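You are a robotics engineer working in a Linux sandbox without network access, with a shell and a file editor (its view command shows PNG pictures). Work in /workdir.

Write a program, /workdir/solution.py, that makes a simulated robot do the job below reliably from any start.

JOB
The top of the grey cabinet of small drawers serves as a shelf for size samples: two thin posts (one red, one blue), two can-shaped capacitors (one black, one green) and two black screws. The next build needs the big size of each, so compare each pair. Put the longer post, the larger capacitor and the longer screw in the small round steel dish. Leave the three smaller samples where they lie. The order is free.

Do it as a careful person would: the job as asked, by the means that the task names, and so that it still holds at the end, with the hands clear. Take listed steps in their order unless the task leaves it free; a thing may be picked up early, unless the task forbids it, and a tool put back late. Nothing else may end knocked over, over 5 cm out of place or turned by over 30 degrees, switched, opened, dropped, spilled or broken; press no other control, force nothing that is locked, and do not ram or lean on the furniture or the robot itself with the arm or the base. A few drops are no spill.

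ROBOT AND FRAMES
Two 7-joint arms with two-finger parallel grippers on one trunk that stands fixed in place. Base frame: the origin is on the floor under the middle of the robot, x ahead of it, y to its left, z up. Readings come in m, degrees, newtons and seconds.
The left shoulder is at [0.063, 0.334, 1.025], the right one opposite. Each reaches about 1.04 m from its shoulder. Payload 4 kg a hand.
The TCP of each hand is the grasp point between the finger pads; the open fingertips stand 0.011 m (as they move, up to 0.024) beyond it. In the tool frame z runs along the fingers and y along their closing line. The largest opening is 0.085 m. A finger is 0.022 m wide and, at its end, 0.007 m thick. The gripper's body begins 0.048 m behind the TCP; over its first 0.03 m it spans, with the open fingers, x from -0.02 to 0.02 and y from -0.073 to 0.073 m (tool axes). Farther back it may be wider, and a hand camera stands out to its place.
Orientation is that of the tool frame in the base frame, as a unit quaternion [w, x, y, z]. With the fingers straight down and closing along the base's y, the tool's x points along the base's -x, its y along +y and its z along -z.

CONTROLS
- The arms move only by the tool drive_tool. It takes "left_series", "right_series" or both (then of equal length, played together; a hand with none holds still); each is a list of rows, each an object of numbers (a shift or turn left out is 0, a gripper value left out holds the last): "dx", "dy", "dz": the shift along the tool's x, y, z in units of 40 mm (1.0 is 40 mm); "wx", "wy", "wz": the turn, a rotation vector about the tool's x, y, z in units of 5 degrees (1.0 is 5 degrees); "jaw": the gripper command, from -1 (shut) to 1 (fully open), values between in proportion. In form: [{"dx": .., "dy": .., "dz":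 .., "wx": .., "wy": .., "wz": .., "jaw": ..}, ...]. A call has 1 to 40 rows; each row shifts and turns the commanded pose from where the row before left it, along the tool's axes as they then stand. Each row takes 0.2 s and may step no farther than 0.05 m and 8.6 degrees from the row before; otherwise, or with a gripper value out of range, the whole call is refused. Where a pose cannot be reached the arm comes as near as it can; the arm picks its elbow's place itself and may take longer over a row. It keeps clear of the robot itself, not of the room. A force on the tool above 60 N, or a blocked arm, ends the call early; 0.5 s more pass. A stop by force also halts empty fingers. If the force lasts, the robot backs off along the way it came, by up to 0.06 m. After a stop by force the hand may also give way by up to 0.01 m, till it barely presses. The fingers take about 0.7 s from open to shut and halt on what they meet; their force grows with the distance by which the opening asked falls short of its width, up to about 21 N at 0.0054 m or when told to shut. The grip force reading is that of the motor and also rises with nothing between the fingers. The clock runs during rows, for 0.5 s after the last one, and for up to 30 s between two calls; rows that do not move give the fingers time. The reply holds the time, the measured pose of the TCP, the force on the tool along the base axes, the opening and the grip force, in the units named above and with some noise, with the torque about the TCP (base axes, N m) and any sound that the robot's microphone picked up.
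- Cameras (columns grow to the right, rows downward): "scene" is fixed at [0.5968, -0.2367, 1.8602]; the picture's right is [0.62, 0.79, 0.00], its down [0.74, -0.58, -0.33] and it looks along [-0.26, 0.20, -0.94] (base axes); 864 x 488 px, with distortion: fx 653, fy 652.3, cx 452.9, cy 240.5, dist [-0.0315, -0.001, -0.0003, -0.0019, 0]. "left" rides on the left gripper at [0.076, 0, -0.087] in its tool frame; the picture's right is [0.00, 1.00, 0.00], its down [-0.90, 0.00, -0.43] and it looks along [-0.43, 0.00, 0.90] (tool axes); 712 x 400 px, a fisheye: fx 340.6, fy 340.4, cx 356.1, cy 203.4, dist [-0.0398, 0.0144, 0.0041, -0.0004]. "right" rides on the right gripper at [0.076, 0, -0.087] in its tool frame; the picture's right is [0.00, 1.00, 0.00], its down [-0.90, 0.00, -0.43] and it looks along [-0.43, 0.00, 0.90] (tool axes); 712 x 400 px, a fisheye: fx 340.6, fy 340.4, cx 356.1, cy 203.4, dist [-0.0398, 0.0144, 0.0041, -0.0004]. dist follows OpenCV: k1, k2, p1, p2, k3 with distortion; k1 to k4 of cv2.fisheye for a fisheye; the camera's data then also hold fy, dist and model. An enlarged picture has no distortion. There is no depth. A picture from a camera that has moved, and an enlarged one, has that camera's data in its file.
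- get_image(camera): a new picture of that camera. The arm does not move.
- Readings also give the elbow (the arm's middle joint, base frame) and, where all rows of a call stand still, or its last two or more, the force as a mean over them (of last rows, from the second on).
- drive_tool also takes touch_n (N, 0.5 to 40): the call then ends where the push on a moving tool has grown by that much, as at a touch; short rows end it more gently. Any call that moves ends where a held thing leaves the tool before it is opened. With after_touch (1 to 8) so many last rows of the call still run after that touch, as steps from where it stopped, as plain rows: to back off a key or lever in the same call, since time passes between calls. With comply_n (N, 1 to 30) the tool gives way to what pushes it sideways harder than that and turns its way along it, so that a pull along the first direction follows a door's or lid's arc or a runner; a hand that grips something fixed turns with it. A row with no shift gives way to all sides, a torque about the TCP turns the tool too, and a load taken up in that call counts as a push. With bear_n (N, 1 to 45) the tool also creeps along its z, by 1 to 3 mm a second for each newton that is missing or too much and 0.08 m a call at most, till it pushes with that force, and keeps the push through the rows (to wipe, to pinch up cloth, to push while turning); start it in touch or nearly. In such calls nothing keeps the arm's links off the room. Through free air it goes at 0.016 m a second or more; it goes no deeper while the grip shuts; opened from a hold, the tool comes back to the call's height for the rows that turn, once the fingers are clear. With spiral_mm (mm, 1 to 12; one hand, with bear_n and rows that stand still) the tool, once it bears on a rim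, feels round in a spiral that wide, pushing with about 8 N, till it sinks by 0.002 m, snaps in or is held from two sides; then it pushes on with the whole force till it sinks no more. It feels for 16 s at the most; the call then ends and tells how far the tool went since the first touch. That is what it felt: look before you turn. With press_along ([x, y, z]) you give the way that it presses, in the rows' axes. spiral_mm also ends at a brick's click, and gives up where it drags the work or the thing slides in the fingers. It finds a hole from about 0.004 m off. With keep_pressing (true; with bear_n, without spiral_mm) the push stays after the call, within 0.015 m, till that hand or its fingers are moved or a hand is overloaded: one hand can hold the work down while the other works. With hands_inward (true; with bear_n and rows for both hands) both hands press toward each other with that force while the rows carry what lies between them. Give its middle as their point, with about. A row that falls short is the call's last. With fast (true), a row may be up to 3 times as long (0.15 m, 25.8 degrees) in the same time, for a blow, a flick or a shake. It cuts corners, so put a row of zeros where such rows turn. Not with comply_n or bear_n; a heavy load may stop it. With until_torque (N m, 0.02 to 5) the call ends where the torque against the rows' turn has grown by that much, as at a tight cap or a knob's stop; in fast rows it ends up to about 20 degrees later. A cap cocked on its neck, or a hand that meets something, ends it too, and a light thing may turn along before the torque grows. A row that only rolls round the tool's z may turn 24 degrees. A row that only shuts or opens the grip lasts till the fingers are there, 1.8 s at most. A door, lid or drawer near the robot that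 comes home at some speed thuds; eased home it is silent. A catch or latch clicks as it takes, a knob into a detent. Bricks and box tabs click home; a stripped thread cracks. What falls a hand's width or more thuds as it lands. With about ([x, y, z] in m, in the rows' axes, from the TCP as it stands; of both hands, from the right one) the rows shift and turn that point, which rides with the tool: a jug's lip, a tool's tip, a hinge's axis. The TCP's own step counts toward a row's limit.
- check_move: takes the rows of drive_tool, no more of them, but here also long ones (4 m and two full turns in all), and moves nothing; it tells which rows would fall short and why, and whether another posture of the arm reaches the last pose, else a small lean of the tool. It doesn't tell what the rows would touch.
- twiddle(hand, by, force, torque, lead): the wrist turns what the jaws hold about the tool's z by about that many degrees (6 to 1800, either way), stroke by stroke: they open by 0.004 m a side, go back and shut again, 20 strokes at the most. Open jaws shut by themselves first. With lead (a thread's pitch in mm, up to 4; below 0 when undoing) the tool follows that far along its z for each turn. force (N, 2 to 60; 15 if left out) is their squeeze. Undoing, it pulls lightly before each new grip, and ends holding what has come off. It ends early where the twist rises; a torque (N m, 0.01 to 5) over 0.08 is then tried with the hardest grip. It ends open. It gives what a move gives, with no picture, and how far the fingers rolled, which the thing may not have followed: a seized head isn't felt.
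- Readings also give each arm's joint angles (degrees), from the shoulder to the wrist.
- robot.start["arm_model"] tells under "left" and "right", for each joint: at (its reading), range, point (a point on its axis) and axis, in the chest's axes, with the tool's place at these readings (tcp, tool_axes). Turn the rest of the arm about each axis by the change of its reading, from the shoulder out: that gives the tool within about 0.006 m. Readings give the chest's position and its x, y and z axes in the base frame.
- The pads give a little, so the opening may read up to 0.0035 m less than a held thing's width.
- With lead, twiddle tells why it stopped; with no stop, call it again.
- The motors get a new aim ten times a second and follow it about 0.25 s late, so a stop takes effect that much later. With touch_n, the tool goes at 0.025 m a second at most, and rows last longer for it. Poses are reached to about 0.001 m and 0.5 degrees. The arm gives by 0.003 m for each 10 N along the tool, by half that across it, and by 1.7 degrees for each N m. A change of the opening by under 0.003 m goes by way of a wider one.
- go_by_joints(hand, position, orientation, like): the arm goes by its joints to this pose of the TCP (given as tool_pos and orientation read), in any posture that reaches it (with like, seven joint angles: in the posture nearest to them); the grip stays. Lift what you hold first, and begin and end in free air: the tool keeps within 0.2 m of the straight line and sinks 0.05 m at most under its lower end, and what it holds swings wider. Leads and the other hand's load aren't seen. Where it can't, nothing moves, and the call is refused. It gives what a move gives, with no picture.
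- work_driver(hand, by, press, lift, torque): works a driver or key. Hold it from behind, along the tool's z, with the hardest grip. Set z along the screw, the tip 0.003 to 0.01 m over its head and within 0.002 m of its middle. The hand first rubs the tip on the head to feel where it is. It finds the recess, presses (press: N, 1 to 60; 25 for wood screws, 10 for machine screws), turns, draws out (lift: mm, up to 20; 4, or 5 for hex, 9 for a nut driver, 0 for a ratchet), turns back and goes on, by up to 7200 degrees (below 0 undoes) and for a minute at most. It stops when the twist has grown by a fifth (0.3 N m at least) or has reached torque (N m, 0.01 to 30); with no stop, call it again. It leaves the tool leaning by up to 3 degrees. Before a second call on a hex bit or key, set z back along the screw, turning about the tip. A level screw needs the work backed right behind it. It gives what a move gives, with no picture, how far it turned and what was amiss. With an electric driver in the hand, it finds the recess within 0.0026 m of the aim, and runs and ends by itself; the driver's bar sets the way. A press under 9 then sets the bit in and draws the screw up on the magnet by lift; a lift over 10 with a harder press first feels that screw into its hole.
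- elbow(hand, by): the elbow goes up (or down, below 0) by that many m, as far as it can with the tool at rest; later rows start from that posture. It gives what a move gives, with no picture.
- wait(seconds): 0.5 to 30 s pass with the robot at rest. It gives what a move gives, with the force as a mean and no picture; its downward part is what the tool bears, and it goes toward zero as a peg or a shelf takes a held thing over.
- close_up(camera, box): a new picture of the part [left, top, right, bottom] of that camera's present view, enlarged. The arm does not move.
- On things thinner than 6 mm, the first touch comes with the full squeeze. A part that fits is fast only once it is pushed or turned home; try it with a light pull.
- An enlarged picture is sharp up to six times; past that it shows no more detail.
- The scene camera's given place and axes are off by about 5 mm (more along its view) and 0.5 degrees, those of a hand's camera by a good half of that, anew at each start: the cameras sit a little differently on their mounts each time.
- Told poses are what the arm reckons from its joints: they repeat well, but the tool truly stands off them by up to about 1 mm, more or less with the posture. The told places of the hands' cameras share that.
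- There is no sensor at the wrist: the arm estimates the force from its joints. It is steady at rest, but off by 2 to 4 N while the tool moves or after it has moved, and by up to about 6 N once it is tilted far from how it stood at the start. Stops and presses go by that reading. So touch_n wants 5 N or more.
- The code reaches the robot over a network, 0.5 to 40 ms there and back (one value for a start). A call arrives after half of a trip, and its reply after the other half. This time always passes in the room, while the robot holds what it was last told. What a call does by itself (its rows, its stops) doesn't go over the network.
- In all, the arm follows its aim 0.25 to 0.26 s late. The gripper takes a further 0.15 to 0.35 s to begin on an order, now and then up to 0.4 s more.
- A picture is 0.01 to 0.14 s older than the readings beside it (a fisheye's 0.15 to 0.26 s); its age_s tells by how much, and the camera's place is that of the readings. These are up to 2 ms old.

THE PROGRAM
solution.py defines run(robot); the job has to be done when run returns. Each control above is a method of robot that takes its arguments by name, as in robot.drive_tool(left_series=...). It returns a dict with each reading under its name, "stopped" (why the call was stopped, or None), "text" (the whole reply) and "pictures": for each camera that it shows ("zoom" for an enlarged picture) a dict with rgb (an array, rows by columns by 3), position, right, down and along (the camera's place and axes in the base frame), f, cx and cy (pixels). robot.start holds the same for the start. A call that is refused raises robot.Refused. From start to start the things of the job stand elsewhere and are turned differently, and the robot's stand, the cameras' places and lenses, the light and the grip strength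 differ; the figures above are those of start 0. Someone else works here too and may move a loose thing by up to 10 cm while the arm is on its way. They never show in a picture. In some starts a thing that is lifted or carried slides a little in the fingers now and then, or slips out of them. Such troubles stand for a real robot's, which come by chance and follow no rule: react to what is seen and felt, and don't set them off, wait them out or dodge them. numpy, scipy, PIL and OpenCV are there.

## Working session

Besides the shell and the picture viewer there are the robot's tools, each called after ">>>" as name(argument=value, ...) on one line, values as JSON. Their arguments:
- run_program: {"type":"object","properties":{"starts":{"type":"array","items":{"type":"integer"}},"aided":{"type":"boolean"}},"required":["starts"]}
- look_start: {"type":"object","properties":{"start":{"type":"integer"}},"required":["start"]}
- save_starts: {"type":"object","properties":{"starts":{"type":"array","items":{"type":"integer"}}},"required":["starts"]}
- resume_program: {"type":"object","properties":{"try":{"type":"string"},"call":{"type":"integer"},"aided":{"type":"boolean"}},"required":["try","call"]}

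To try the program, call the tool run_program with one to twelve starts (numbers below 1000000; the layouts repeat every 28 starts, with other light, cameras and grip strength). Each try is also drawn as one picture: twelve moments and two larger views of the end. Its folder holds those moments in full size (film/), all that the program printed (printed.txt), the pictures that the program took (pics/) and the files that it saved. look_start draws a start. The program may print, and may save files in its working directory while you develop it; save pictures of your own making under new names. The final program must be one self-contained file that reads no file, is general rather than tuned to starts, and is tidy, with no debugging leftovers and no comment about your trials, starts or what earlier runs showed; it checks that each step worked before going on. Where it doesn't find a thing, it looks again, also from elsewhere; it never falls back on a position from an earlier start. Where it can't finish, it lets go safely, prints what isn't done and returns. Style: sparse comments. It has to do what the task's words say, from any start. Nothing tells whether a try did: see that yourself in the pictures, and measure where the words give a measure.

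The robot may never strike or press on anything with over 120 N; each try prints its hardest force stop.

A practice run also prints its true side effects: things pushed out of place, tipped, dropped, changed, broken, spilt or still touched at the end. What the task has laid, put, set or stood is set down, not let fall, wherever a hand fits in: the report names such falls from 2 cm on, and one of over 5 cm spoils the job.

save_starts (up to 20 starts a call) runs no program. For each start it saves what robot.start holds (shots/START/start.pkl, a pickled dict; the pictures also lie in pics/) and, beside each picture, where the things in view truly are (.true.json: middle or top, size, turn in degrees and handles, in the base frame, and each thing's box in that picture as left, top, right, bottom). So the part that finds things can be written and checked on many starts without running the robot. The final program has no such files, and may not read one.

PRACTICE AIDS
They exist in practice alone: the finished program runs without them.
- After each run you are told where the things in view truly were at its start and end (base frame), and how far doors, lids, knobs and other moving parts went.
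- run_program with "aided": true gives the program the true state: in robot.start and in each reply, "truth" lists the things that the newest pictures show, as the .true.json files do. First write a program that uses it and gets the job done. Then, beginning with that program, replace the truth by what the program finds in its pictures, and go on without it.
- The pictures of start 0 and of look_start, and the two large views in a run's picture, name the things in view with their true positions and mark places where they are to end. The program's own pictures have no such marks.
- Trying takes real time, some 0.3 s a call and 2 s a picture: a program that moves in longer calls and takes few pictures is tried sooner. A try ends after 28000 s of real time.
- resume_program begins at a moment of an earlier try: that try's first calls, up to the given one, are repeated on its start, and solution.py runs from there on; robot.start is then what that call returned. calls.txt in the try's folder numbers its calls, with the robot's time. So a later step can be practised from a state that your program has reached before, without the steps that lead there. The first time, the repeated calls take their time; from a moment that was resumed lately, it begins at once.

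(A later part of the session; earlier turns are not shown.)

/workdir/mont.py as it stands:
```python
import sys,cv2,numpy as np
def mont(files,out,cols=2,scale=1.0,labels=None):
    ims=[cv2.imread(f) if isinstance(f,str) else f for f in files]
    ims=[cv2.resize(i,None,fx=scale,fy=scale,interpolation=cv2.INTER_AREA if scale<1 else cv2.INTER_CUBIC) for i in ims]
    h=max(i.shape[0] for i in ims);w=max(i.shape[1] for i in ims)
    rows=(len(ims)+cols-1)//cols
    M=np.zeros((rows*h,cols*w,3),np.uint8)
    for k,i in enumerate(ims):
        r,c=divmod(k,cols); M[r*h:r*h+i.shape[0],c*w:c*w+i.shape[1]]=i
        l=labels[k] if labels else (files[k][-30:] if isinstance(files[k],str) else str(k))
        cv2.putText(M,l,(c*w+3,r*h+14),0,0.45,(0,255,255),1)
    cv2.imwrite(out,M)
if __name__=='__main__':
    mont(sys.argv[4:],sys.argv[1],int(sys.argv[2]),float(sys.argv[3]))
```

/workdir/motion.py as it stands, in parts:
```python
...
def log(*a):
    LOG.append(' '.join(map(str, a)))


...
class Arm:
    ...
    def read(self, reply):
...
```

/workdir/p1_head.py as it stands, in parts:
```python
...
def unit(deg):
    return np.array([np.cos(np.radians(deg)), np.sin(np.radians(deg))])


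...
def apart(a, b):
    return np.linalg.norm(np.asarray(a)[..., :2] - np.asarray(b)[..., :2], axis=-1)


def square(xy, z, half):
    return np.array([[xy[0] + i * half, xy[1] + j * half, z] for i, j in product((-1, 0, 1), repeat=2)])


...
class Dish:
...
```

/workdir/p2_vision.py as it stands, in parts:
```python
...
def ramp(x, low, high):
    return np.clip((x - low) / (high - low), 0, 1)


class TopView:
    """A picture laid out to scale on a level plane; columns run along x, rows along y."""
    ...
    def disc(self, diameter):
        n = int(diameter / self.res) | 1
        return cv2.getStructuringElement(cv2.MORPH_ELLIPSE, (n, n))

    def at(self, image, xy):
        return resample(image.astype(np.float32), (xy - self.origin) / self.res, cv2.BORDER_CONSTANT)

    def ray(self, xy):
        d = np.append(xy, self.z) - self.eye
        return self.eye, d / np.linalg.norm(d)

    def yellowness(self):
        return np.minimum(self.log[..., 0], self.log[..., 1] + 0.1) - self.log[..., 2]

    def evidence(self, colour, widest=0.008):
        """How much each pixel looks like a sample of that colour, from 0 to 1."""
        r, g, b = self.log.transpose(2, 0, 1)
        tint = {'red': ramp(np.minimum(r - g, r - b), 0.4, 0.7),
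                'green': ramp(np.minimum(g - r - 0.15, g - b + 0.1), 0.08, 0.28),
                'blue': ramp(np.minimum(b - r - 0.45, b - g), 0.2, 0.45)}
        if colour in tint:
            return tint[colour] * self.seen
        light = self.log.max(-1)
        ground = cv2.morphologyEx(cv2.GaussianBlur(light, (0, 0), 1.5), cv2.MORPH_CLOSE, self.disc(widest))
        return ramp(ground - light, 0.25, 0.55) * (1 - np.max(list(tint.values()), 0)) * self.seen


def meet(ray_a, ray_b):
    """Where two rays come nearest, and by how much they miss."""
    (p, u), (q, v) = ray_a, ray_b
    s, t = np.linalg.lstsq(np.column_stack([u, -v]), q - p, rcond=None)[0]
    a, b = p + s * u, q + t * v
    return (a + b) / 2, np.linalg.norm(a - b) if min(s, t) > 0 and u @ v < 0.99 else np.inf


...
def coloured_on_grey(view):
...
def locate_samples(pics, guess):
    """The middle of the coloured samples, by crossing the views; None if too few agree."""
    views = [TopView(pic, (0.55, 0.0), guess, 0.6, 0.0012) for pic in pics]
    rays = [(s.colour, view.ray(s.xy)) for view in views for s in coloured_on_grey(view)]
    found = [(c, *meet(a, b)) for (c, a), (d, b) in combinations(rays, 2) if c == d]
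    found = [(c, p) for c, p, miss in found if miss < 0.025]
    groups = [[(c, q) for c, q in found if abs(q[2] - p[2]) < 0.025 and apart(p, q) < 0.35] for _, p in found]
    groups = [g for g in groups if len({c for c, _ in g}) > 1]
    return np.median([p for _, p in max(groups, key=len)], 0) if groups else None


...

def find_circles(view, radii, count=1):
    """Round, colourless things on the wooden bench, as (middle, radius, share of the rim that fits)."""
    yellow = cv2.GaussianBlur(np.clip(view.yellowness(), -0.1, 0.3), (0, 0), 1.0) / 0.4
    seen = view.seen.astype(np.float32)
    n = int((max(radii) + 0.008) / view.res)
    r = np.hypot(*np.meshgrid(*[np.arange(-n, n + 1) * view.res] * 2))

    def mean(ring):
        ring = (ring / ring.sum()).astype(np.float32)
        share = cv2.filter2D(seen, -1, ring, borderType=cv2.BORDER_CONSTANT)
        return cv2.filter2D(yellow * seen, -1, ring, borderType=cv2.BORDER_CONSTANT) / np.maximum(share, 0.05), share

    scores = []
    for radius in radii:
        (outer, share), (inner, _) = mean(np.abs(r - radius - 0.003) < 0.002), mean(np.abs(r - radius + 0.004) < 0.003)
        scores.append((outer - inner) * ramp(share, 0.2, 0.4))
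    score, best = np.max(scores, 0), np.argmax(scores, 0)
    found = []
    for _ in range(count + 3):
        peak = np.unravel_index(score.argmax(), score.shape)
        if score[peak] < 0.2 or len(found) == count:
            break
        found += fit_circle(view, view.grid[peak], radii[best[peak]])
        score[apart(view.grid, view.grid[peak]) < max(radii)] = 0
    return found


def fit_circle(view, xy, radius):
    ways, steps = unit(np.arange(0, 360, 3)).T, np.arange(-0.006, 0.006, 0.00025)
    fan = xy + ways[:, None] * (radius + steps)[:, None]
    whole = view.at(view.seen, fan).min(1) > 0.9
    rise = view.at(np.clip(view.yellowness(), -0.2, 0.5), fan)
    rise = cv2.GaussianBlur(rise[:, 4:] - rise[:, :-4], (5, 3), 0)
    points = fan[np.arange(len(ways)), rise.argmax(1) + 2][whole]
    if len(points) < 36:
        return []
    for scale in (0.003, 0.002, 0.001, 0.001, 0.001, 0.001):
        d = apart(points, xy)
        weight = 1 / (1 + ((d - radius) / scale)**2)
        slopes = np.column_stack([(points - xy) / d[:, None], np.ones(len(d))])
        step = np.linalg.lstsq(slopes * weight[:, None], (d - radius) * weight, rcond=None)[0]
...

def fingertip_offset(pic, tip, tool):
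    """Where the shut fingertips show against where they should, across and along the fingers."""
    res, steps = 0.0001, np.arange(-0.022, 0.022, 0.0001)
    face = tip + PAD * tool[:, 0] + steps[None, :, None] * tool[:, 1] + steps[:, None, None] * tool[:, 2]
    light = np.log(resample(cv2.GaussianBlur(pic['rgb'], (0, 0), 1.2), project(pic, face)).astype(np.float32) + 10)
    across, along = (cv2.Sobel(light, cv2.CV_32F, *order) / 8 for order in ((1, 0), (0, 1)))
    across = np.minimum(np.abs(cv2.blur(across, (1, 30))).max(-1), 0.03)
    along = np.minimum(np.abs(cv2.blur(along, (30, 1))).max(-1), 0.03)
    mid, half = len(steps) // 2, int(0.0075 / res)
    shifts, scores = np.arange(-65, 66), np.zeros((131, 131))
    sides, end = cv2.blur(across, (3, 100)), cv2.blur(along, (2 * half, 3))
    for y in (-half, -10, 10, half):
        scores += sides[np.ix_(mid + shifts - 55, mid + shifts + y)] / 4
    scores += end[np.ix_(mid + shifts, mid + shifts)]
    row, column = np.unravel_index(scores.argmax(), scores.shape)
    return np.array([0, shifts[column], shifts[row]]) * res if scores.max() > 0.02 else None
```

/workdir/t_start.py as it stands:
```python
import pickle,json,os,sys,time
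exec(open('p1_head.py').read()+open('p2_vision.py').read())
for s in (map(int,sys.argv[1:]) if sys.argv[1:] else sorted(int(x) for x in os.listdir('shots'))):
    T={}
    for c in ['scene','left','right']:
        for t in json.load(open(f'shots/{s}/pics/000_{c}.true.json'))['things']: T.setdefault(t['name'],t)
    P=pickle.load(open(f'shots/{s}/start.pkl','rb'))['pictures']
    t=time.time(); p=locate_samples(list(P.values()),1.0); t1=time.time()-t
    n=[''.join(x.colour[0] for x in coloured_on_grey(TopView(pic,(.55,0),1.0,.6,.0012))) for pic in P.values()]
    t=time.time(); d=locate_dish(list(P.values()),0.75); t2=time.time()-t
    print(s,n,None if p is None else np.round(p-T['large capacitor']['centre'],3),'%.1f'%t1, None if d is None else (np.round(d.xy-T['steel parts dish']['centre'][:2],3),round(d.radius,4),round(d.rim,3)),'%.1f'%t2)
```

View /workdir/v/s.png

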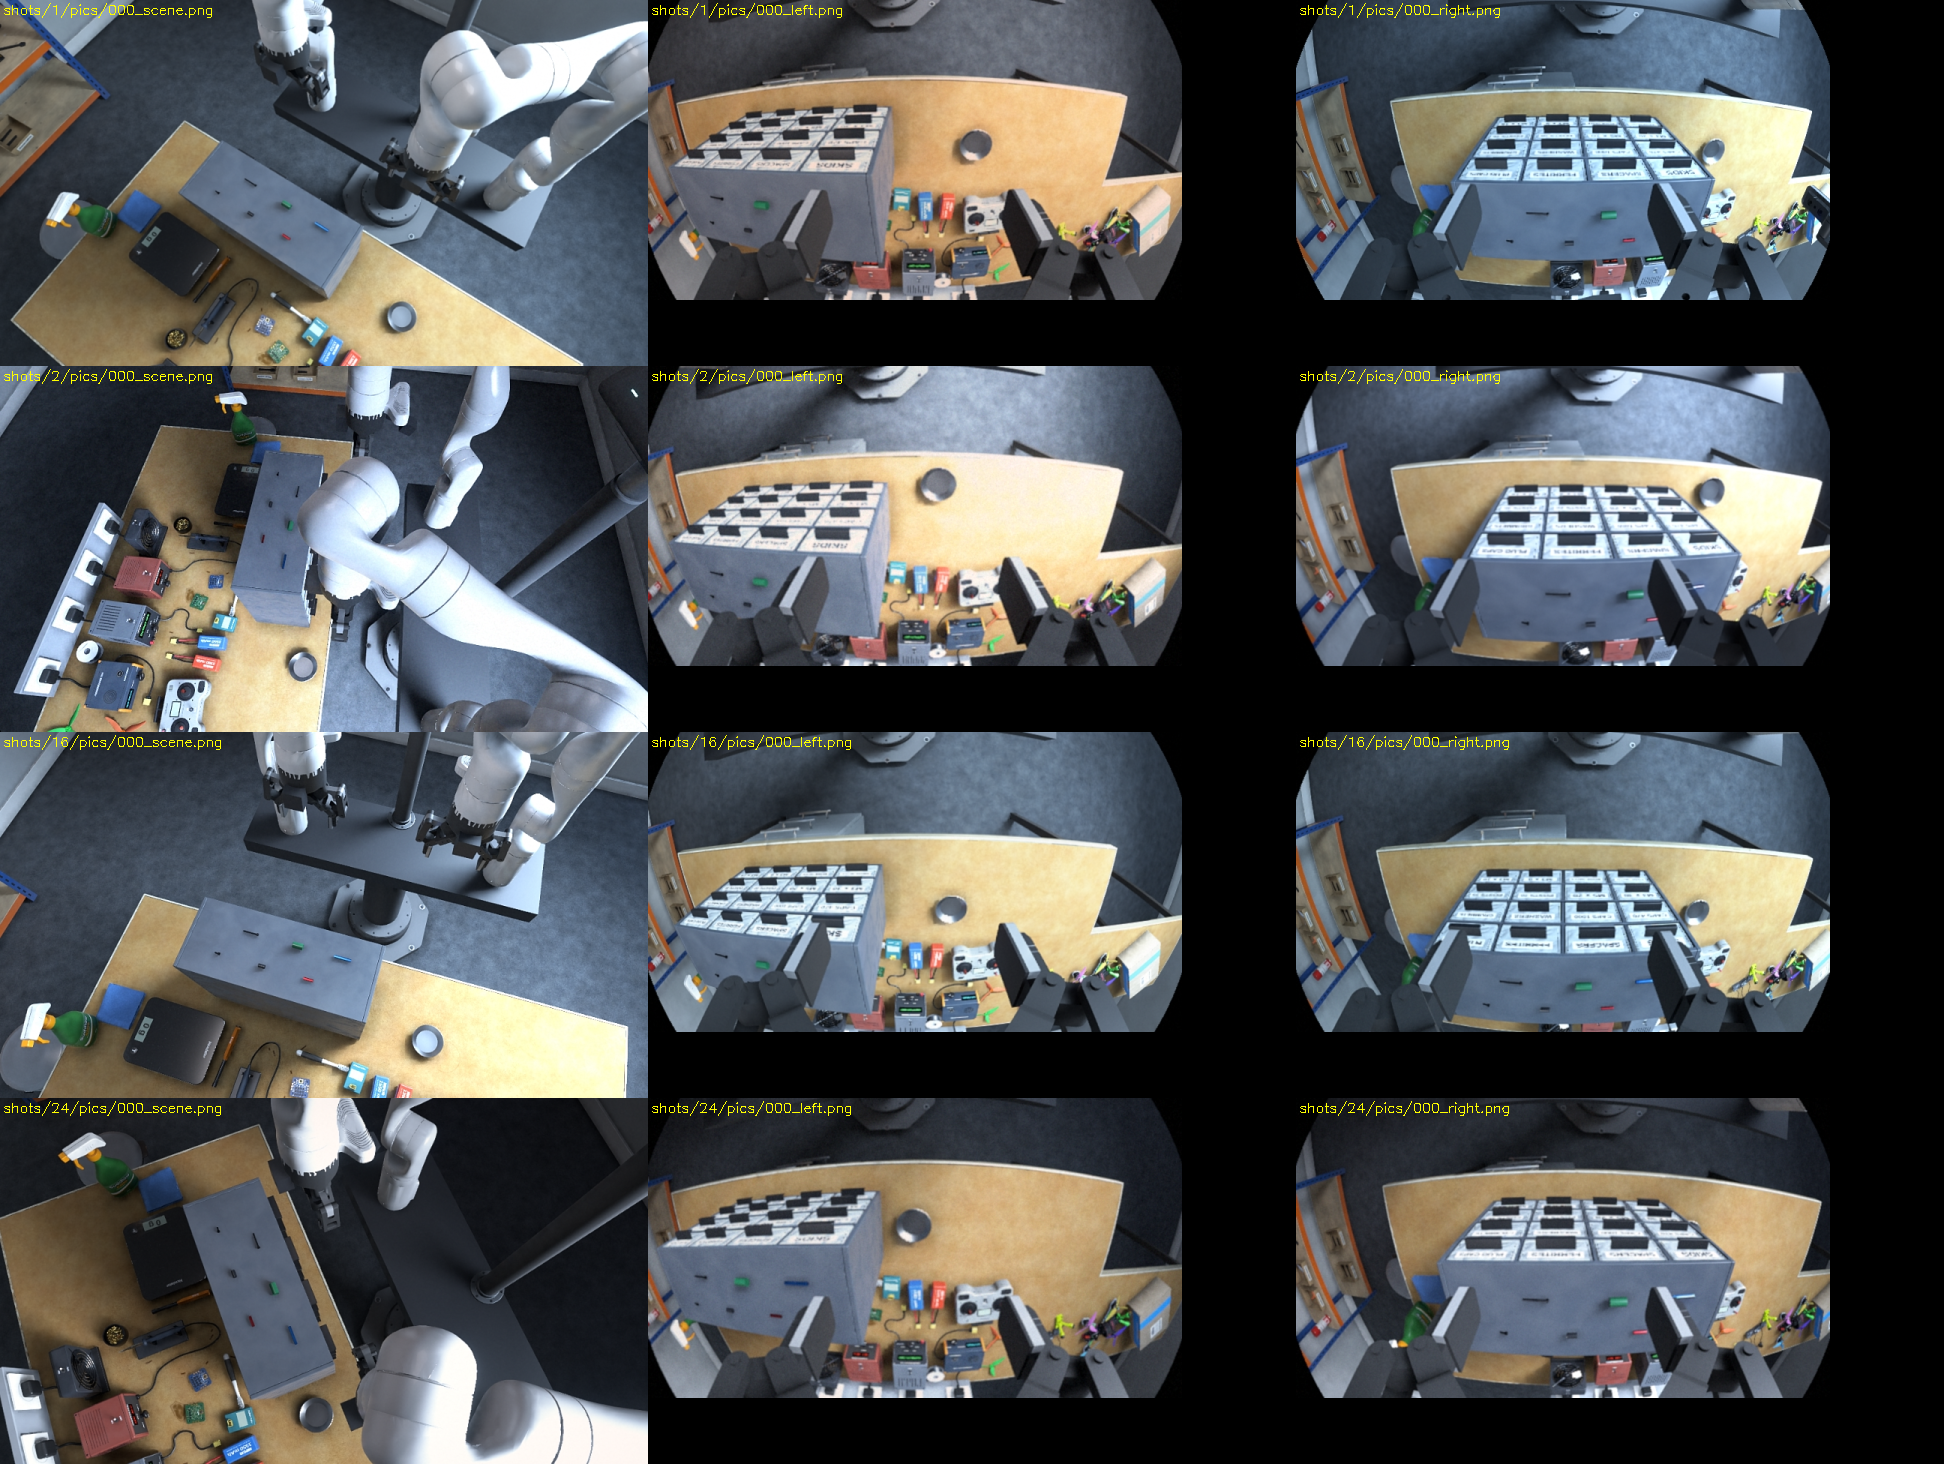

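View /workdir/v/a.png

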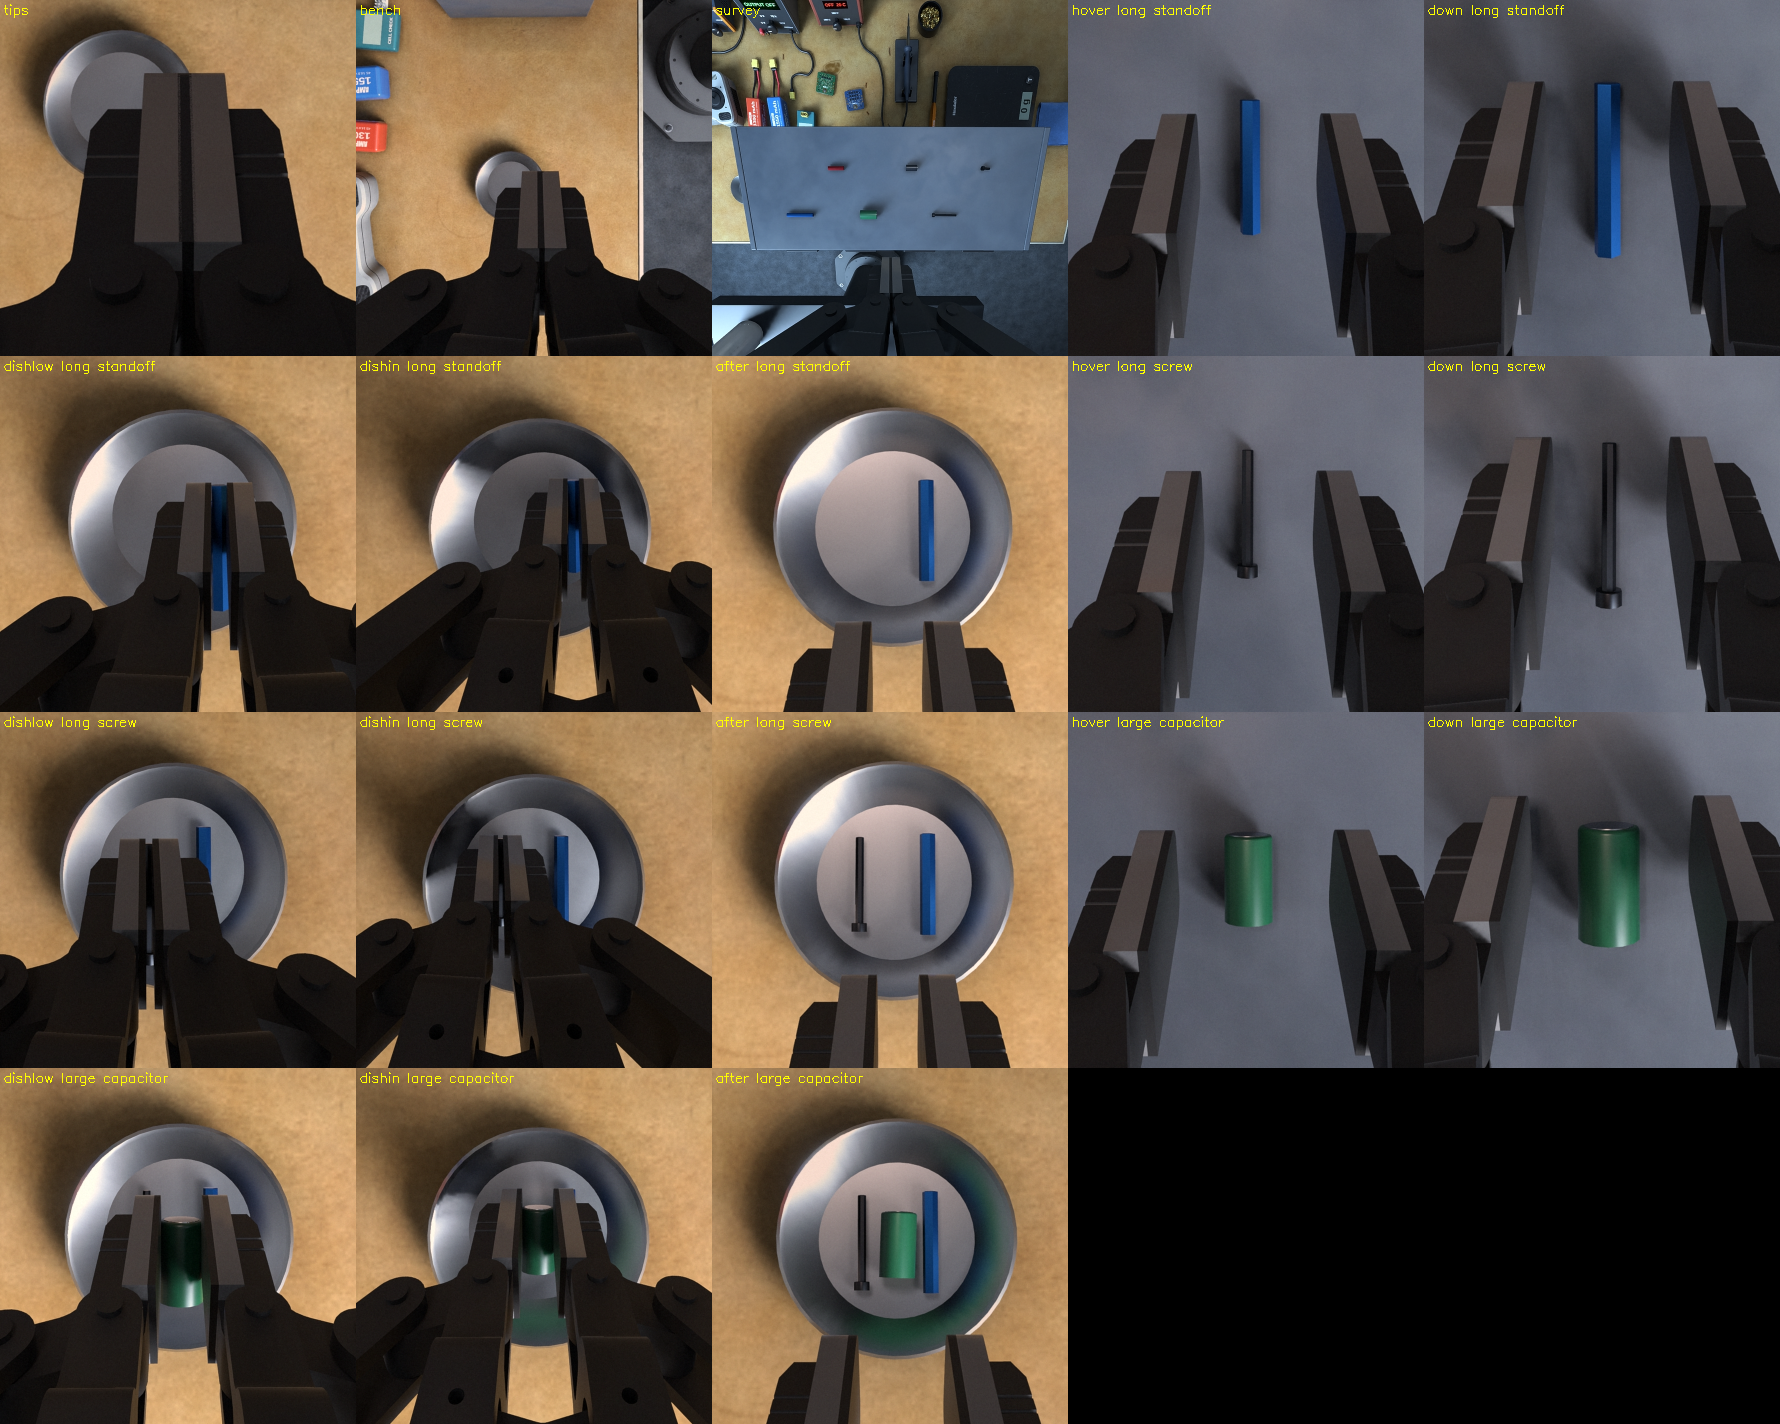

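```bash
cd /workdir && cat > t_col.py <<'EOF'
import pickle,json,os,sys,time
exec(open('p1_head.py').read()+open('p2_vision.py').read())
from mont import mont
ims=[];labs=[]
for s in map(int,sys.argv[1:]):
    T={}
    for c in ['scene','left','right']:
        for t in json.load(open(f'shots/{s}/pics/000_{c}.true.json'))['things']: T.setdefault(t['name'],t)
    P=pickle.load(open(f'shots/{s}/start.pkl','rb'))['pictures']
    for c,pic in P.items():
        c0=np.array(T['large capacitor']['centre'])
        v=TopView(pic,c0+[.028,-.03,0],1.055,.2,.0012)
        im=v.rgb.copy()
        e=np.dstack([v.evidence(k) for k in ('red','green','blue')])
        ims.append(np.hstack([im[:,80:-80],(e*255).astype(np.uint8)[:,80:-80]])[...,::-1].copy()); labs.append(f'{s} {c} '+''.join(x.colour[0] for x in coloured_on_grey(v)))
mont(ims,'v/a.png',6,0.9,labs)
print([k for k in T])
EOF
python3 t_col.py 1 2 8 14 15 19 20 23
```

```text
['long standoff', 'steel parts dish', 'large capacitor', 'long screw', 'ferrite ring', 'landing skid', 'small capacitor', 'SKIDS drawer', 'plug cover', 'FERRITES drawer', 'short standoff', 'SPACERS drawer', 'PLUG CAPS drawer', 'CAPS 470 drawer', 'WASHERS drawer', 'CAPS 1000 drawer']
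```

View /workdir/v/a.png

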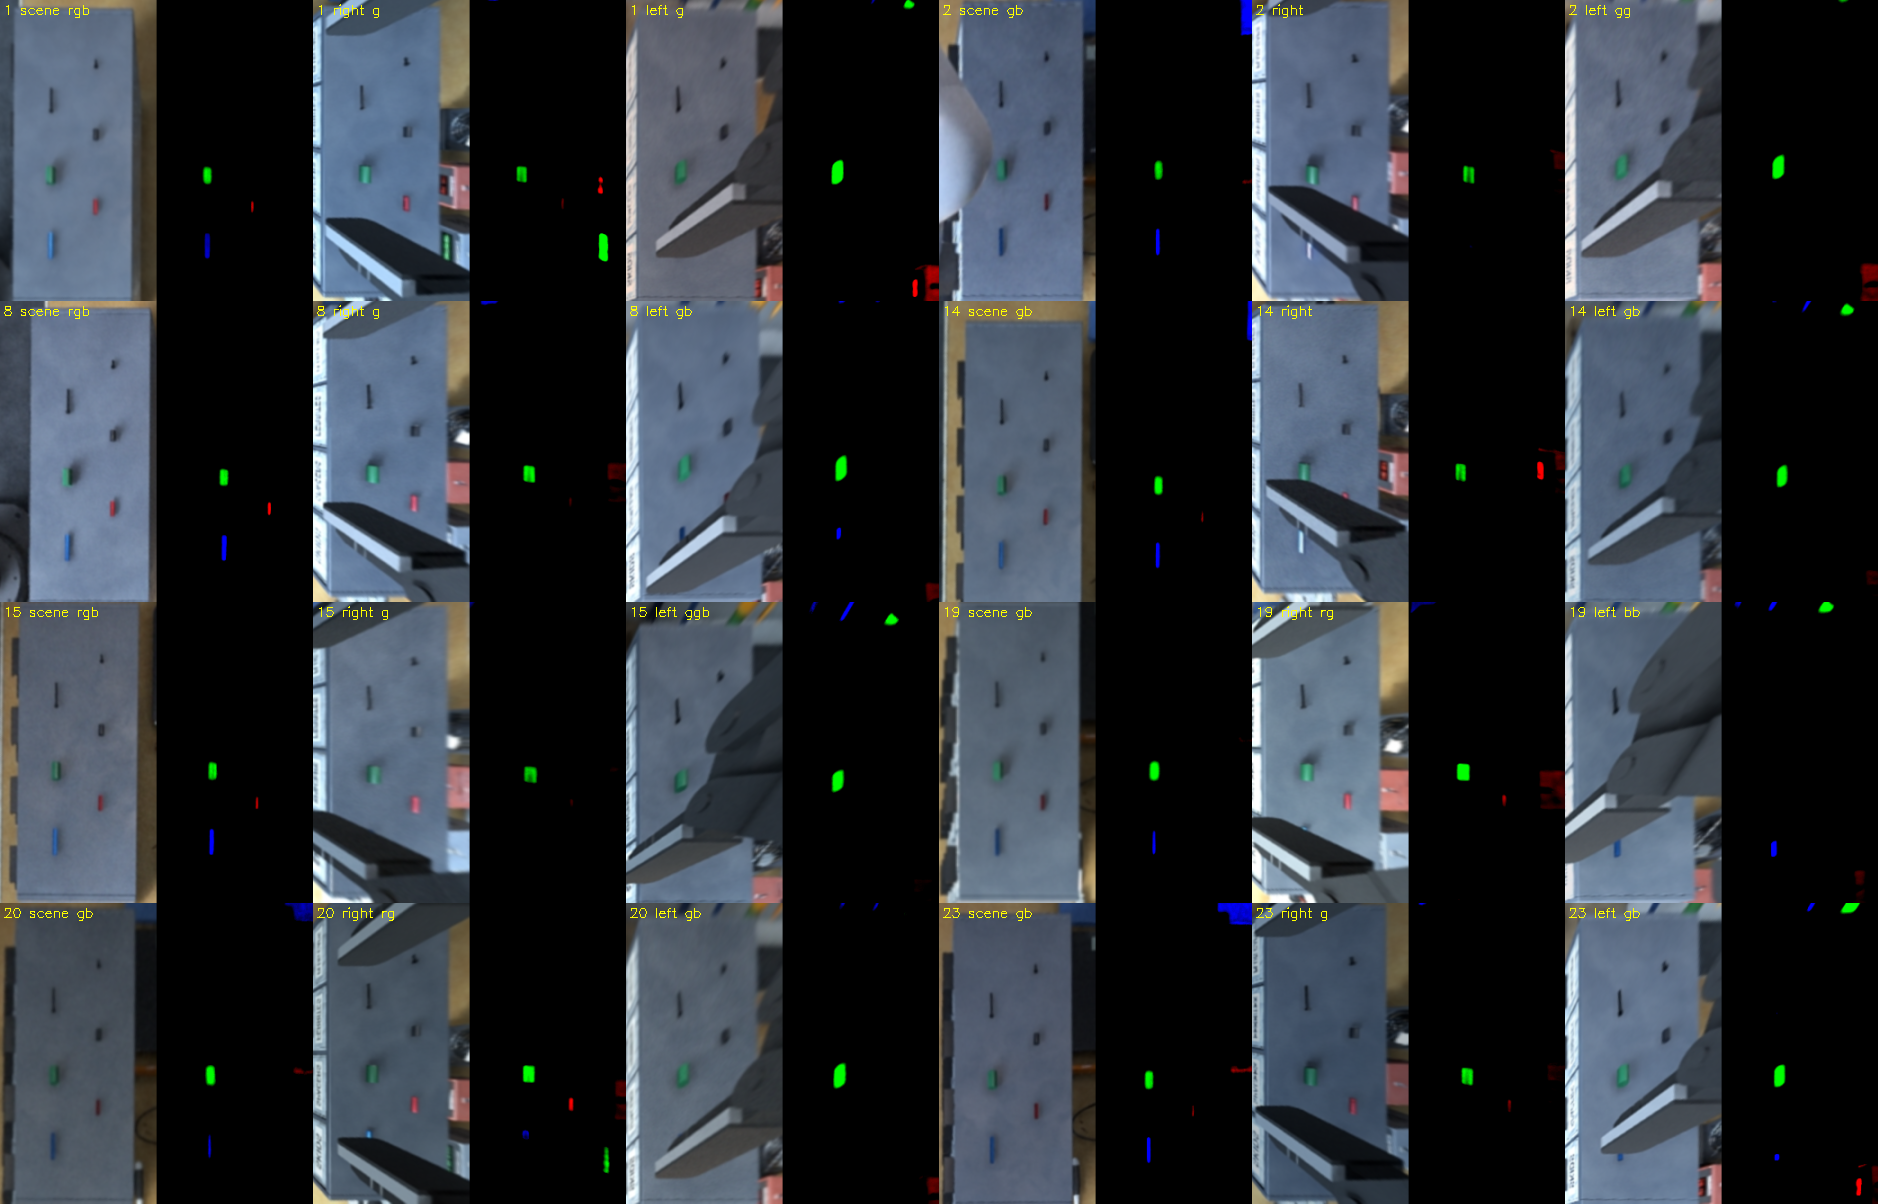

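```bash
cd /workdir && python3 - <<'EOF'
s=open('p2_vision.py').read()
a=s.index("    def evidence(self"); b=s.index("def meet(")
s=s[:a]+'''    def evidence(self, colour, widest=0.008):
        """How much each pixel looks like a sample of that colour, from 0 to 1."""
        r, g, b = self.log.transpose(2, 0, 1)
        cast = cv2.morphologyEx(cv2.GaussianBlur(b - r, (0, 0), 1.5), cv2.MORPH_OPEN, self.square(0.014))
        tint = {'red': ramp(np.minimum(r - g - np.maximum(g - b, 0), r - b), 0.1, 0.35),
                'green': ramp(np.minimum(g - r - 0.15, g - b + 0.1), 0.08, 0.28),
                'blue': ramp(np.min([b - r - cast, b - r - 0.25, 1.5 * (b - g)], 0), 0.15, 0.4)}
        light = self.log.max(-1)
        smooth = cv2.GaussianBlur(light, (0, 0), 1.5)
        if colour in tint:
            glint = ramp(light - cv2.morphologyEx(smooth, cv2.MORPH_OPEN, self.square(0.007)), 0.25, 0.5)
            return np.maximum(tint[colour], glint * cv2.dilate(tint[colour], self.disc(0.005))) * self.seen
        dark = ramp(cv2.morphologyEx(smooth, cv2.MORPH_CLOSE, self.disc(widest)) - light, 0.25, 0.55)
        return dark * (1 - np.max(list(tint.values()), 0)) * self.seen


'''+s[b:]
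s=s.replace('''    def at(self, image''','''    def square(self, side):
        return np.ones([int(side / self.res) | 1] * 2, np.uint8)

    def at(self, image''')
s=s.replace('''    groups = [g for g in groups if len({c for c, _ in g}) > 1]
''','')
open('p2_vision.py','w').write(s)
EOF
cat > t_dish0.py <<'EOF'
import pickle,json,os,sys,time
exec(open('p1_head.py').read()+open('p2_vision.py').read())
from mont import mont
ims=[];labs=[]
for s in map(int,sys.argv[1:]):
    T={}
    for c in ['scene','left','right']:
        for t in json.load(open(f'shots/{s}/pics/000_{c}.true.json'))['things']: T.setdefault(t['name'],t)
    P=pickle.load(open(f'shots/{s}/start.pkl','rb'))['pictures']
    for c,pic in P.items():
        c0=np.array(T['steel parts dish']['centre'])
        v=TopView(pic,c0,0.75,.1,.0015)
        f=find_circles(v,np.arange(0.03, 0.052, 0.002))
        im=v.rgb.copy()
        for xy,r,sh in f: cv2.circle(im,tuple(((xy-v.origin)/v.res).astype(int).tolist()),int(r/v.res),(255,0,0),1)
        ims.append(np.hstack([im,np.repeat((ramp(v.yellowness(),-.2,.6)*255).astype(np.uint8)[...,None],3,2)])[...,::-1].copy()); labs.append(f'{s} {c} '+' '.join('%.3f %.2f'%x[1:] for x in f))
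mont(ims,'v/a.png',3,2,labs)
EOF
python3 t_dish0.py 16 24 0 5; python3 t_start.py
```

```text
0 ['rgb', 'rgbb', 'rg'] [ 0.033  0.014 -0.013] 1.9 (array([ 0.011, -0.003]), np.float64(0.0401), np.float64(0.743)) 7.3
1 ['rgb', 'rgbbb', 'g'] [-0.007  0.004  0.   ] 1.6 (array([-0.009,  0.   ]), np.float64(0.0401), np.float64(0.764)) 7.3
2 ['rrrrrrgbb', '', 'g'] [ 0.008 -0.013 -0.01 ] 1.7 (array([-0.001, -0.007]), np.float64(0.0385), np.float64(0.773)) 6.7
3 ['rgb', 'rgb', 'rgb'] [ 0.003  0.038 -0.009] 1.7 (array([0.008, 0.001]), np.float64(0.0398), np.float64(0.748)) 7.1
4 ['rgb', 'rrgbb', 'g'] [-0.005  0.005  0.006] 1.7 (array([-0.006, -0.009]), np.float64(0.0376), np.float64(0.787)) 7.0
5 ['rrgb', 'rg', 'g'] [-0.004 -0.004  0.002] 1.7 (array([-0.002, -0.011]), np.float64(0.0393), np.float64(0.765)) 7.7
6 ['rggb', 'rgb', 'g'] [-0.001 -0.     0.001] 1.7 (array([-0.001, -0.002]), np.float64(0.0389), np.float64(0.762)) 7.7
7 ['rgb', 'rgb', 'gb'] [-0.007  0.037  0.005] 1.6 (array([-0.007, -0.009]), np.float64(0.0379), np.float64(0.783)) 6.7
8 ['rgb', 'rg', 'gb'] [ 0.009  0.001 -0.007] 1.5 (array([0.013, 0.01 ]), np.float64(0.0407), np.float64(0.748)) 7.1
9 ['rrgb', 'rgbb', 'b'] [-0.     0.044 -0.005] 1.6 (array([ 0.002, -0.001]), np.float64(0.0391), np.float64(0.761)) 7.5
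10 ['rgb', 'rg', 'gb'] [-0.003  0.008  0.003] 1.7 (array([ 0.004, -0.   ]), np.float64(0.0402), np.float64(0.757)) 7.1
11 ['rgb', 'rgbb', 'gbb'] [-0.001  0.001 -0.001] 1.5 (array([0.003, 0.002]), np.float64(0.0395), np.float64(0.763)) 6.8
12 ['rgbb', 'rgbbb', 'gg'] [ 0.001  0.003 -0.004] 1.8 (array([ 0.006, -0.005]), np.float64(0.0392), np.float64(0.765)) 7.0
13 ['rrgb', 'rgbbb', 'rgb'] [0.001 0.043 0.   ] 1.7 (array([ 0.003, -0.004]), np.float64(0.0383), np.float64(0.773)) 7.4
14 ['rgb', 'g', 'g'] [ 0.004  0.01  -0.001] 1.7 (array([0.006, 0.012]), np.float64(0.0414), np.float64(0.735)) 7.4
15 ['rgb', 'rg', 'gg'] [ 0.003 -0.001 -0.002] 1.5 (array([-0.002, -0.008]), np.float64(0.0384), np.float64(0.778)) 6.8
16 ['rgb', 'rgb', 'gg'] [-0.002  0.007  0.006] 1.6 None 7.2
17 ['rgb', 'rg', ''] [ 0.033  0.018 -0.007] 1.6 (array([ 0.006, -0.003]), np.float64(0.0392), np.float64(0.764)) 6.8
18 ['rrgb', 'rgb', 'rggb'] [ 0.002  0.086 -0.008] 1.6 (array([ 0.   , -0.004]), np.float64(0.0397), np.float64(0.76)) 6.1
19 ['rrgb', 'rg', 'r'] [ 0.032  0.016 -0.007] 1.6 (array([ 0.004, -0.005]), np.float64(0.0392), np.float64(0.761)) 6.6
20 ['rrgb', 'rg', 'g'] [-0.001  0.001  0.001] 1.5 (array([0.004, 0.001]), np.float64(0.0393), np.float64(0.759)) 6.9
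21 ['rgb', 'rrgbbb', 'g'] [0.001 0.021 0.004] 1.4 (array([-0.001, -0.004]), np.float64(0.0384), np.float64(0.786)) 7.0
22 ['rgb', 'rgb', 'gb'] [ 0.005  0.045 -0.01 ] 1.5 (array([0.009, 0.003]), np.float64(0.0405), np.float64(0.739)) 6.3
23 ['rgb', 'rgb', 'g'] [-0.001  0.006  0.   ] 1.5 (array([-0.003,  0.   ]), np.float64(0.0392), np.float64(0.774)) 6.0
24 ['rgb', 'rg', 'rgb'] [ 0.004  0.043 -0.001] 1.4 None 5.6
25 ['rgb', 'rg', 'rgb'] [-0.006  0.001  0.008] 1.3 (array([-0.001, -0.005]), np.float64(0.0385), np.float64(0.775)) 6.0
26 ['rgb', 'rgb', 'g'] [ 0.003  0.008 -0.004] 1.3 (array([0.006, 0.008]), np.float64(0.0412), np.float64(0.751)) 7.2
27 ['rgb', '', 'rgb'] [ 0.002  0.04  -0.008] 1.5 (array([0.004, 0.   ]), np.float64(0.0406), np.float64(0.746)) 5.8
```

View /workdir/v/a.png

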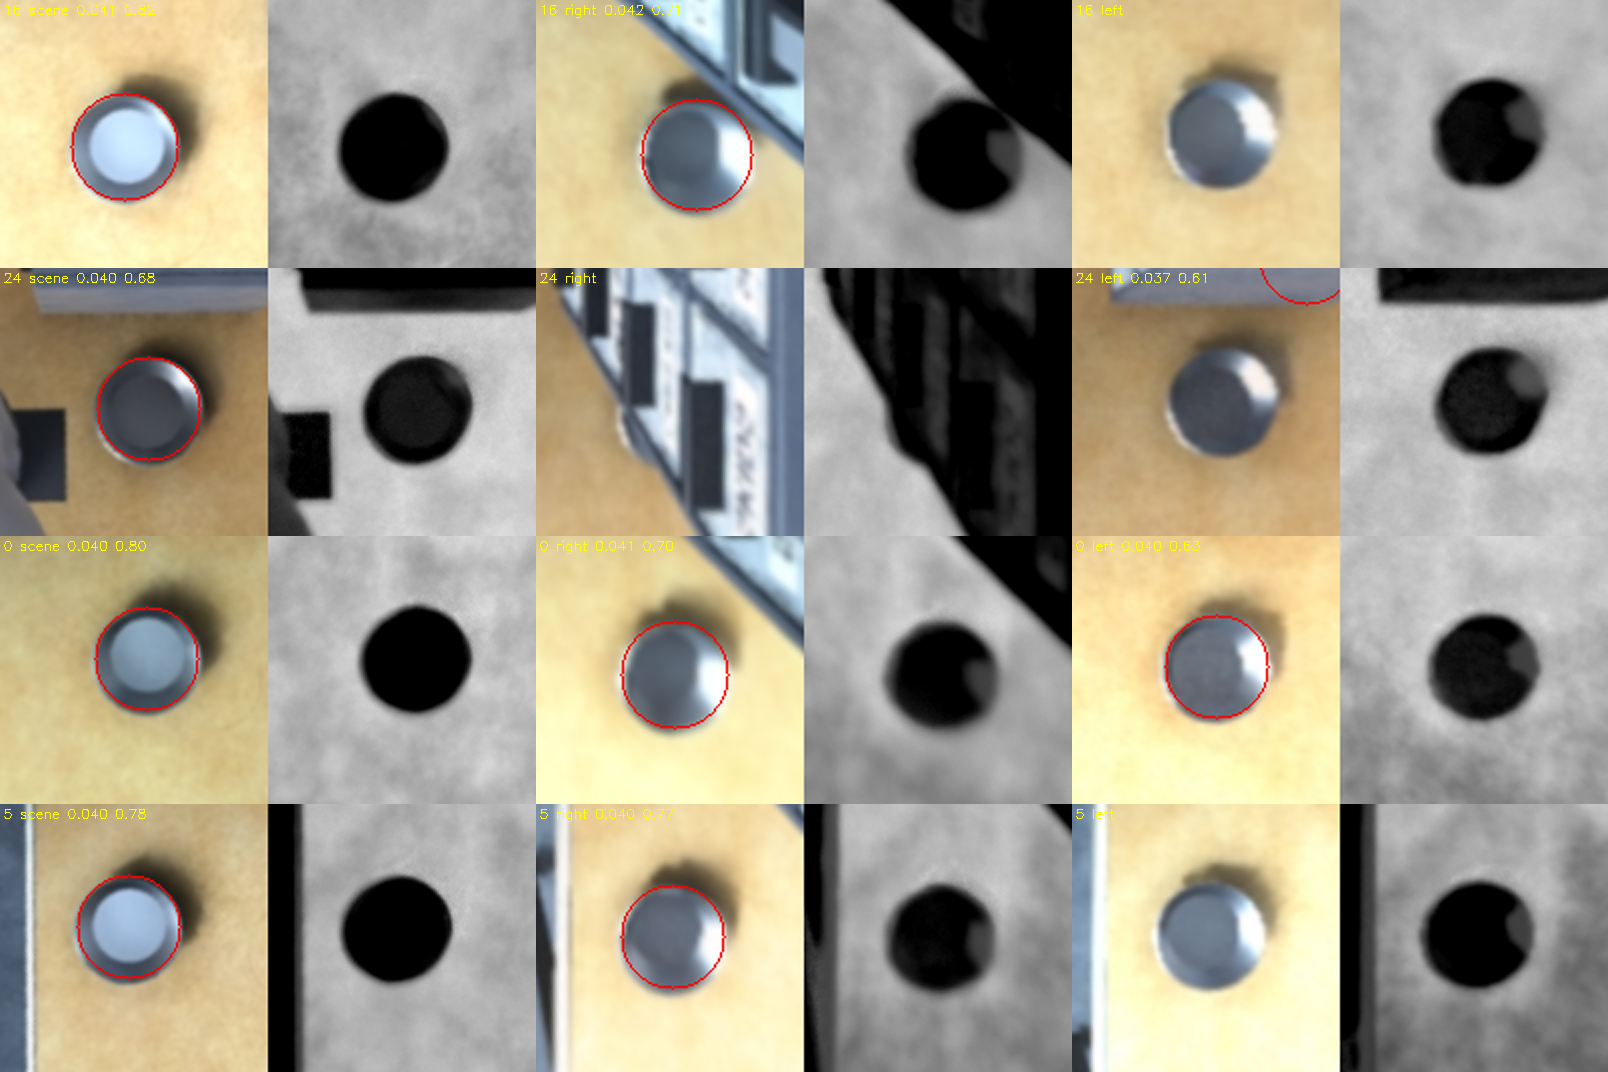

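```bash
cd /workdir && python3 - <<'EOF'
s=open('p2_vision.py').read()
a=s.index("def find_circles("); b=s.index("def fingertip_offset(")
s=s[:a]+'''def find_circles(view, radii, count=1):
    """Round, colourless things on the wooden bench, as (middle, radius, share of the rim that fits)."""
    yellow = cv2.GaussianBlur(np.clip(view.yellowness(), 0.05, 0.35), (0, 0), 1.0) / 0.3
    skip = max(1, int(0.002 / view.res))
    grid, coarse, seen = (a[::skip, ::skip].astype(np.float32) for a in (view.grid, yellow, view.seen))
    n = int((max(radii) + 0.006) / (skip * view.res))
    r = np.hypot(*np.meshgrid(*[np.arange(-n, n + 1) * skip * view.res] * 2))

    def mean(ring):
        share, total = (cv2.filter2D(a, -1, ring / ring.sum(), borderType=cv2.BORDER_CONSTANT)
                        for a in (seen, coarse * seen))
        return total / np.maximum(share, 0.05), share

    scores = []
    for radius in radii:
        (outer, share), (inner, _) = mean(np.abs(r - radius - 0.004) < 0.002), mean(np.abs(r - radius + 0.005) < 0.003)
        scores.append((outer - inner) * ramp(share, 0.15, 0.3))
    score, best = np.max(scores, 0), np.argmax(scores, 0)
    found = []
    for _ in range(count + 3):
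        peak = np.unravel_index(score.argmax(), score.shape)
        if score[peak] < 0.35 or len(found) == count:
            break
        found += fit_circle(view, yellow, grid[peak], radii[best[peak]])
        score[apart(grid, grid[peak]) < max(radii)] = 0
    return found


def fit_circle(view, yellow, xy, radius):
    ways, steps = unit(np.arange(0, 360, 3)).T, np.arange(-0.007, 0.007, 0.00025)
    fan = xy + ways[:, None] * (radius + steps)[:, None]
    whole = view.at(view.seen, fan).min(1) > 0.9
    rise = np.maximum(np.diff(view.at(yellow, fan)), 0)
    edge = whole & (rise.sum(1) > 0.35)
    if edge.sum() < 30:
        return []
    points = xy + ways[edge] * (radius + rise[edge]**2 @ steps[1:] / (rise[edge]**2).sum(1))[:, None]
    for scale in (0.003, 0.002, 0.001, 0.001, 0.001, 0.001):
        d = apart(points, xy)
        weight = 1 / (1 + ((d - radius) / scale)**2)
        slopes = np.column_stack([(points - xy) / d[:, None], np.ones(len(d))])
        step = np.linalg.lstsq(slopes * weight[:, None], (d - radius) * weight, rcond=None)[0]
        xy, radius = xy + step[:2], radius + step[2]
    share = np.sum(np.abs(apart(points, xy) - radius) < 0.0008 + view.res / 2) / whole.sum()
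    return [(xy, radius, share)] if share > 0.65 else []


def locate_dish(views):
    """The dish, by crossing the views; None if no two agree."""
    sightings = [(view.ray(xy), radius / (view.eye[2] - view.z), share) for view in views
                 for xy, radius, share in find_circles(view, np.arange(0.03, 0.052, 0.003), 3)]
    found = []
    for (a, size_a, share_a), (b, size_b, share_b) in combinations(sightings, 2):
        point, miss = meet(a, b)
        radii = size_a * (a[0][2] - point[2]), size_b * (b[0][2] - point[2])
        if miss < 0.03 and abs(radii[0] - radii[1]) < 0.004 and abs(point[2] - views[0].z) < 0.15:
            found.append((share_a + share_b - 10 * miss, Dish(point[:2], np.mean(radii), point[2])))
    return max(found, key=lambda f: f[0])[1] if found else None


'''+s[b:]
open('p2_vision.py','w').write(s)
t=open('t_start.py').read()
t=t.replace("locate_dish(list(P.values()),0.75)","locate_dish([TopView(q,(.55,0),.75,.6,.002) for q in P.values()])")
t=t.replace("    n=[''.join(x.colour[0] for x in coloured_on_grey(TopView(pic,(.55,0),1.0,.6,.0012))) for pic in P.values()]\n","    n=[[round(float(f[2]),2) for f in find_circles(TopView(q,(.55,0),.75,.6,.002),np.arange(0.03, 0.052, 0.003),3)] for q in P.values()]\n")
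t=t.replace("round(d.radius,4),round(d.rim,3)","'%.4f %.3f'%(d.radius,d.rim)")
open('t_start.py','w').write(t)
EOF
python3 t_start.py
```

```text
0 [[0.93], [1.0, 0.71], [0.89]] [ 0.033  0.014 -0.013] 1.8 (array([-0.002, -0.005]), '0.0410 0.765') 2.6
1 [[0.76, 0.86], [0.75], [0.93]] [-0.007  0.004  0.   ] 1.7 (array([-0.01, -0.  ]), '0.0404 0.771') 2.3
2 [[0.91], [0.75], [0.81]] [ 0.008 -0.013 -0.01 ] 1.8 (array([ 0.013, -0.004]), '0.0440 0.727') 2.9
3 [[1.0, 0.78], [1.0], [0.85]] [ 0.003  0.038 -0.009] 1.8 (array([0.008, 0.002]), '0.0413 0.747') 2.9
4 [[0.75], [1.0], [0.82]] [-0.005  0.005  0.006] 1.7 (array([-0.007, -0.009]), '0.0388 0.788') 2.9
5 [[0.95], [1.0], [1.0]] [-0.004 -0.004  0.002] 1.8 (array([-0.   , -0.004]), '0.0419 0.758') 2.7
6 [[0.92, 0.81], [], [0.86]] [-0.001 -0.     0.001] 1.3 (array([-0.001, -0.002]), '0.0399 0.762') 2.0
7 [[0.77, 0.81, 0.69], [0.69], [0.83]] [-0.007  0.037  0.005] 1.3 (array([-0.008, -0.008]), '0.0400 0.782') 2.5
8 [[0.83], [1.0, 0.72], [0.86]] [ 0.009  0.001 -0.007] 1.5 (array([ 0.004, -0.005]), '0.0421 0.768') 2.5
9 [[0.72], [], [0.96]] [-0.     0.044 -0.005] 1.5 (array([0.001, 0.001]), '0.0408 0.761') 2.5
10 [[0.83], [], [0.86]] [-0.003  0.008  0.003] 1.6 (array([-0.007, -0.001]), '0.0406 0.778') 2.2
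11 [[0.86, 0.76], [0.96, 0.74], [0.93]] [-0.001  0.001 -0.001] 1.4 (array([0.002, 0.002]), '0.0416 0.763') 2.5
12 [[0.8], [0.93], [0.94]] [ 0.001  0.003 -0.004] 1.5 (array([ 0.001, -0.001]), '0.0415 0.765') 1.9
13 [[0.78], [0.97], [0.97]] [0.001 0.043 0.   ] 1.3 (array([ 0.001, -0.004]), '0.0405 0.773') 2.0
14 [[0.93], [0.68], [0.72]] [ 0.004  0.01  -0.001] 1.4 (array([0.005, 0.013]), '0.0432 0.737') 2.2
15 [[0.76, 0.76], [], [0.83]] [ 0.003 -0.001 -0.002] 1.3 (array([-0.003, -0.009]), '0.0400 0.780') 2.2
16 [[1.0], [0.82, 0.71], [0.87]] [-0.002  0.007  0.006] 1.2 (array([-0.003,  0.001]), '0.0411 0.774') 2.5
17 [[0.68], [], []] [ 0.033  0.018 -0.007] 1.6 None 2.9
18 [[0.88], [0.85], [0.91]] [ 0.002  0.086 -0.008] 1.7 (array([ 0.   , -0.003]), '0.0415 0.760') 2.4
19 [[], [0.85], [1.0]] [ 0.032  0.016 -0.007] 1.5 (array([ 0.003, -0.005]), '0.0411 0.763') 2.3
20 [[0.77], [1.0], [0.92]] [-0.001  0.001  0.001] 1.6 (array([0.003, 0.002]), '0.0411 0.760') 2.5
21 [[0.97], [0.67], [0.88]] [0.001 0.021 0.004] 1.6 (array([-0.002, -0.003]), '0.0400 0.785') 2.7
22 [[0.82, 0.79], [0.68, 0.69], [0.91]] [ 0.005  0.045 -0.01 ] 1.5 (array([0.008, 0.005]), '0.0424 0.738') 2.8
23 [[0.88], [0.76], [0.66]] [-0.001  0.006  0.   ] 1.7 (array([-0.004,  0.   ]), '0.0413 0.775') 2.8
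24 [[0.82], [0.66], []] [ 0.004  0.043 -0.001] 1.7 None 2.8
25 [[], [0.92], []] [-0.006  0.001  0.008] 1.7 None 2.8
26 [[0.94], [1.0], [0.92]] [ 0.003  0.008 -0.004] 1.7 (array([0.007, 0.008]), '0.0420 0.752') 2.8
27 [[0.78, 0.69], [], [0.97]] [ 0.002  0.04  -0.008] 1.6 (array([0.004, 0.001]), '0.0422 0.746') 2.9
```

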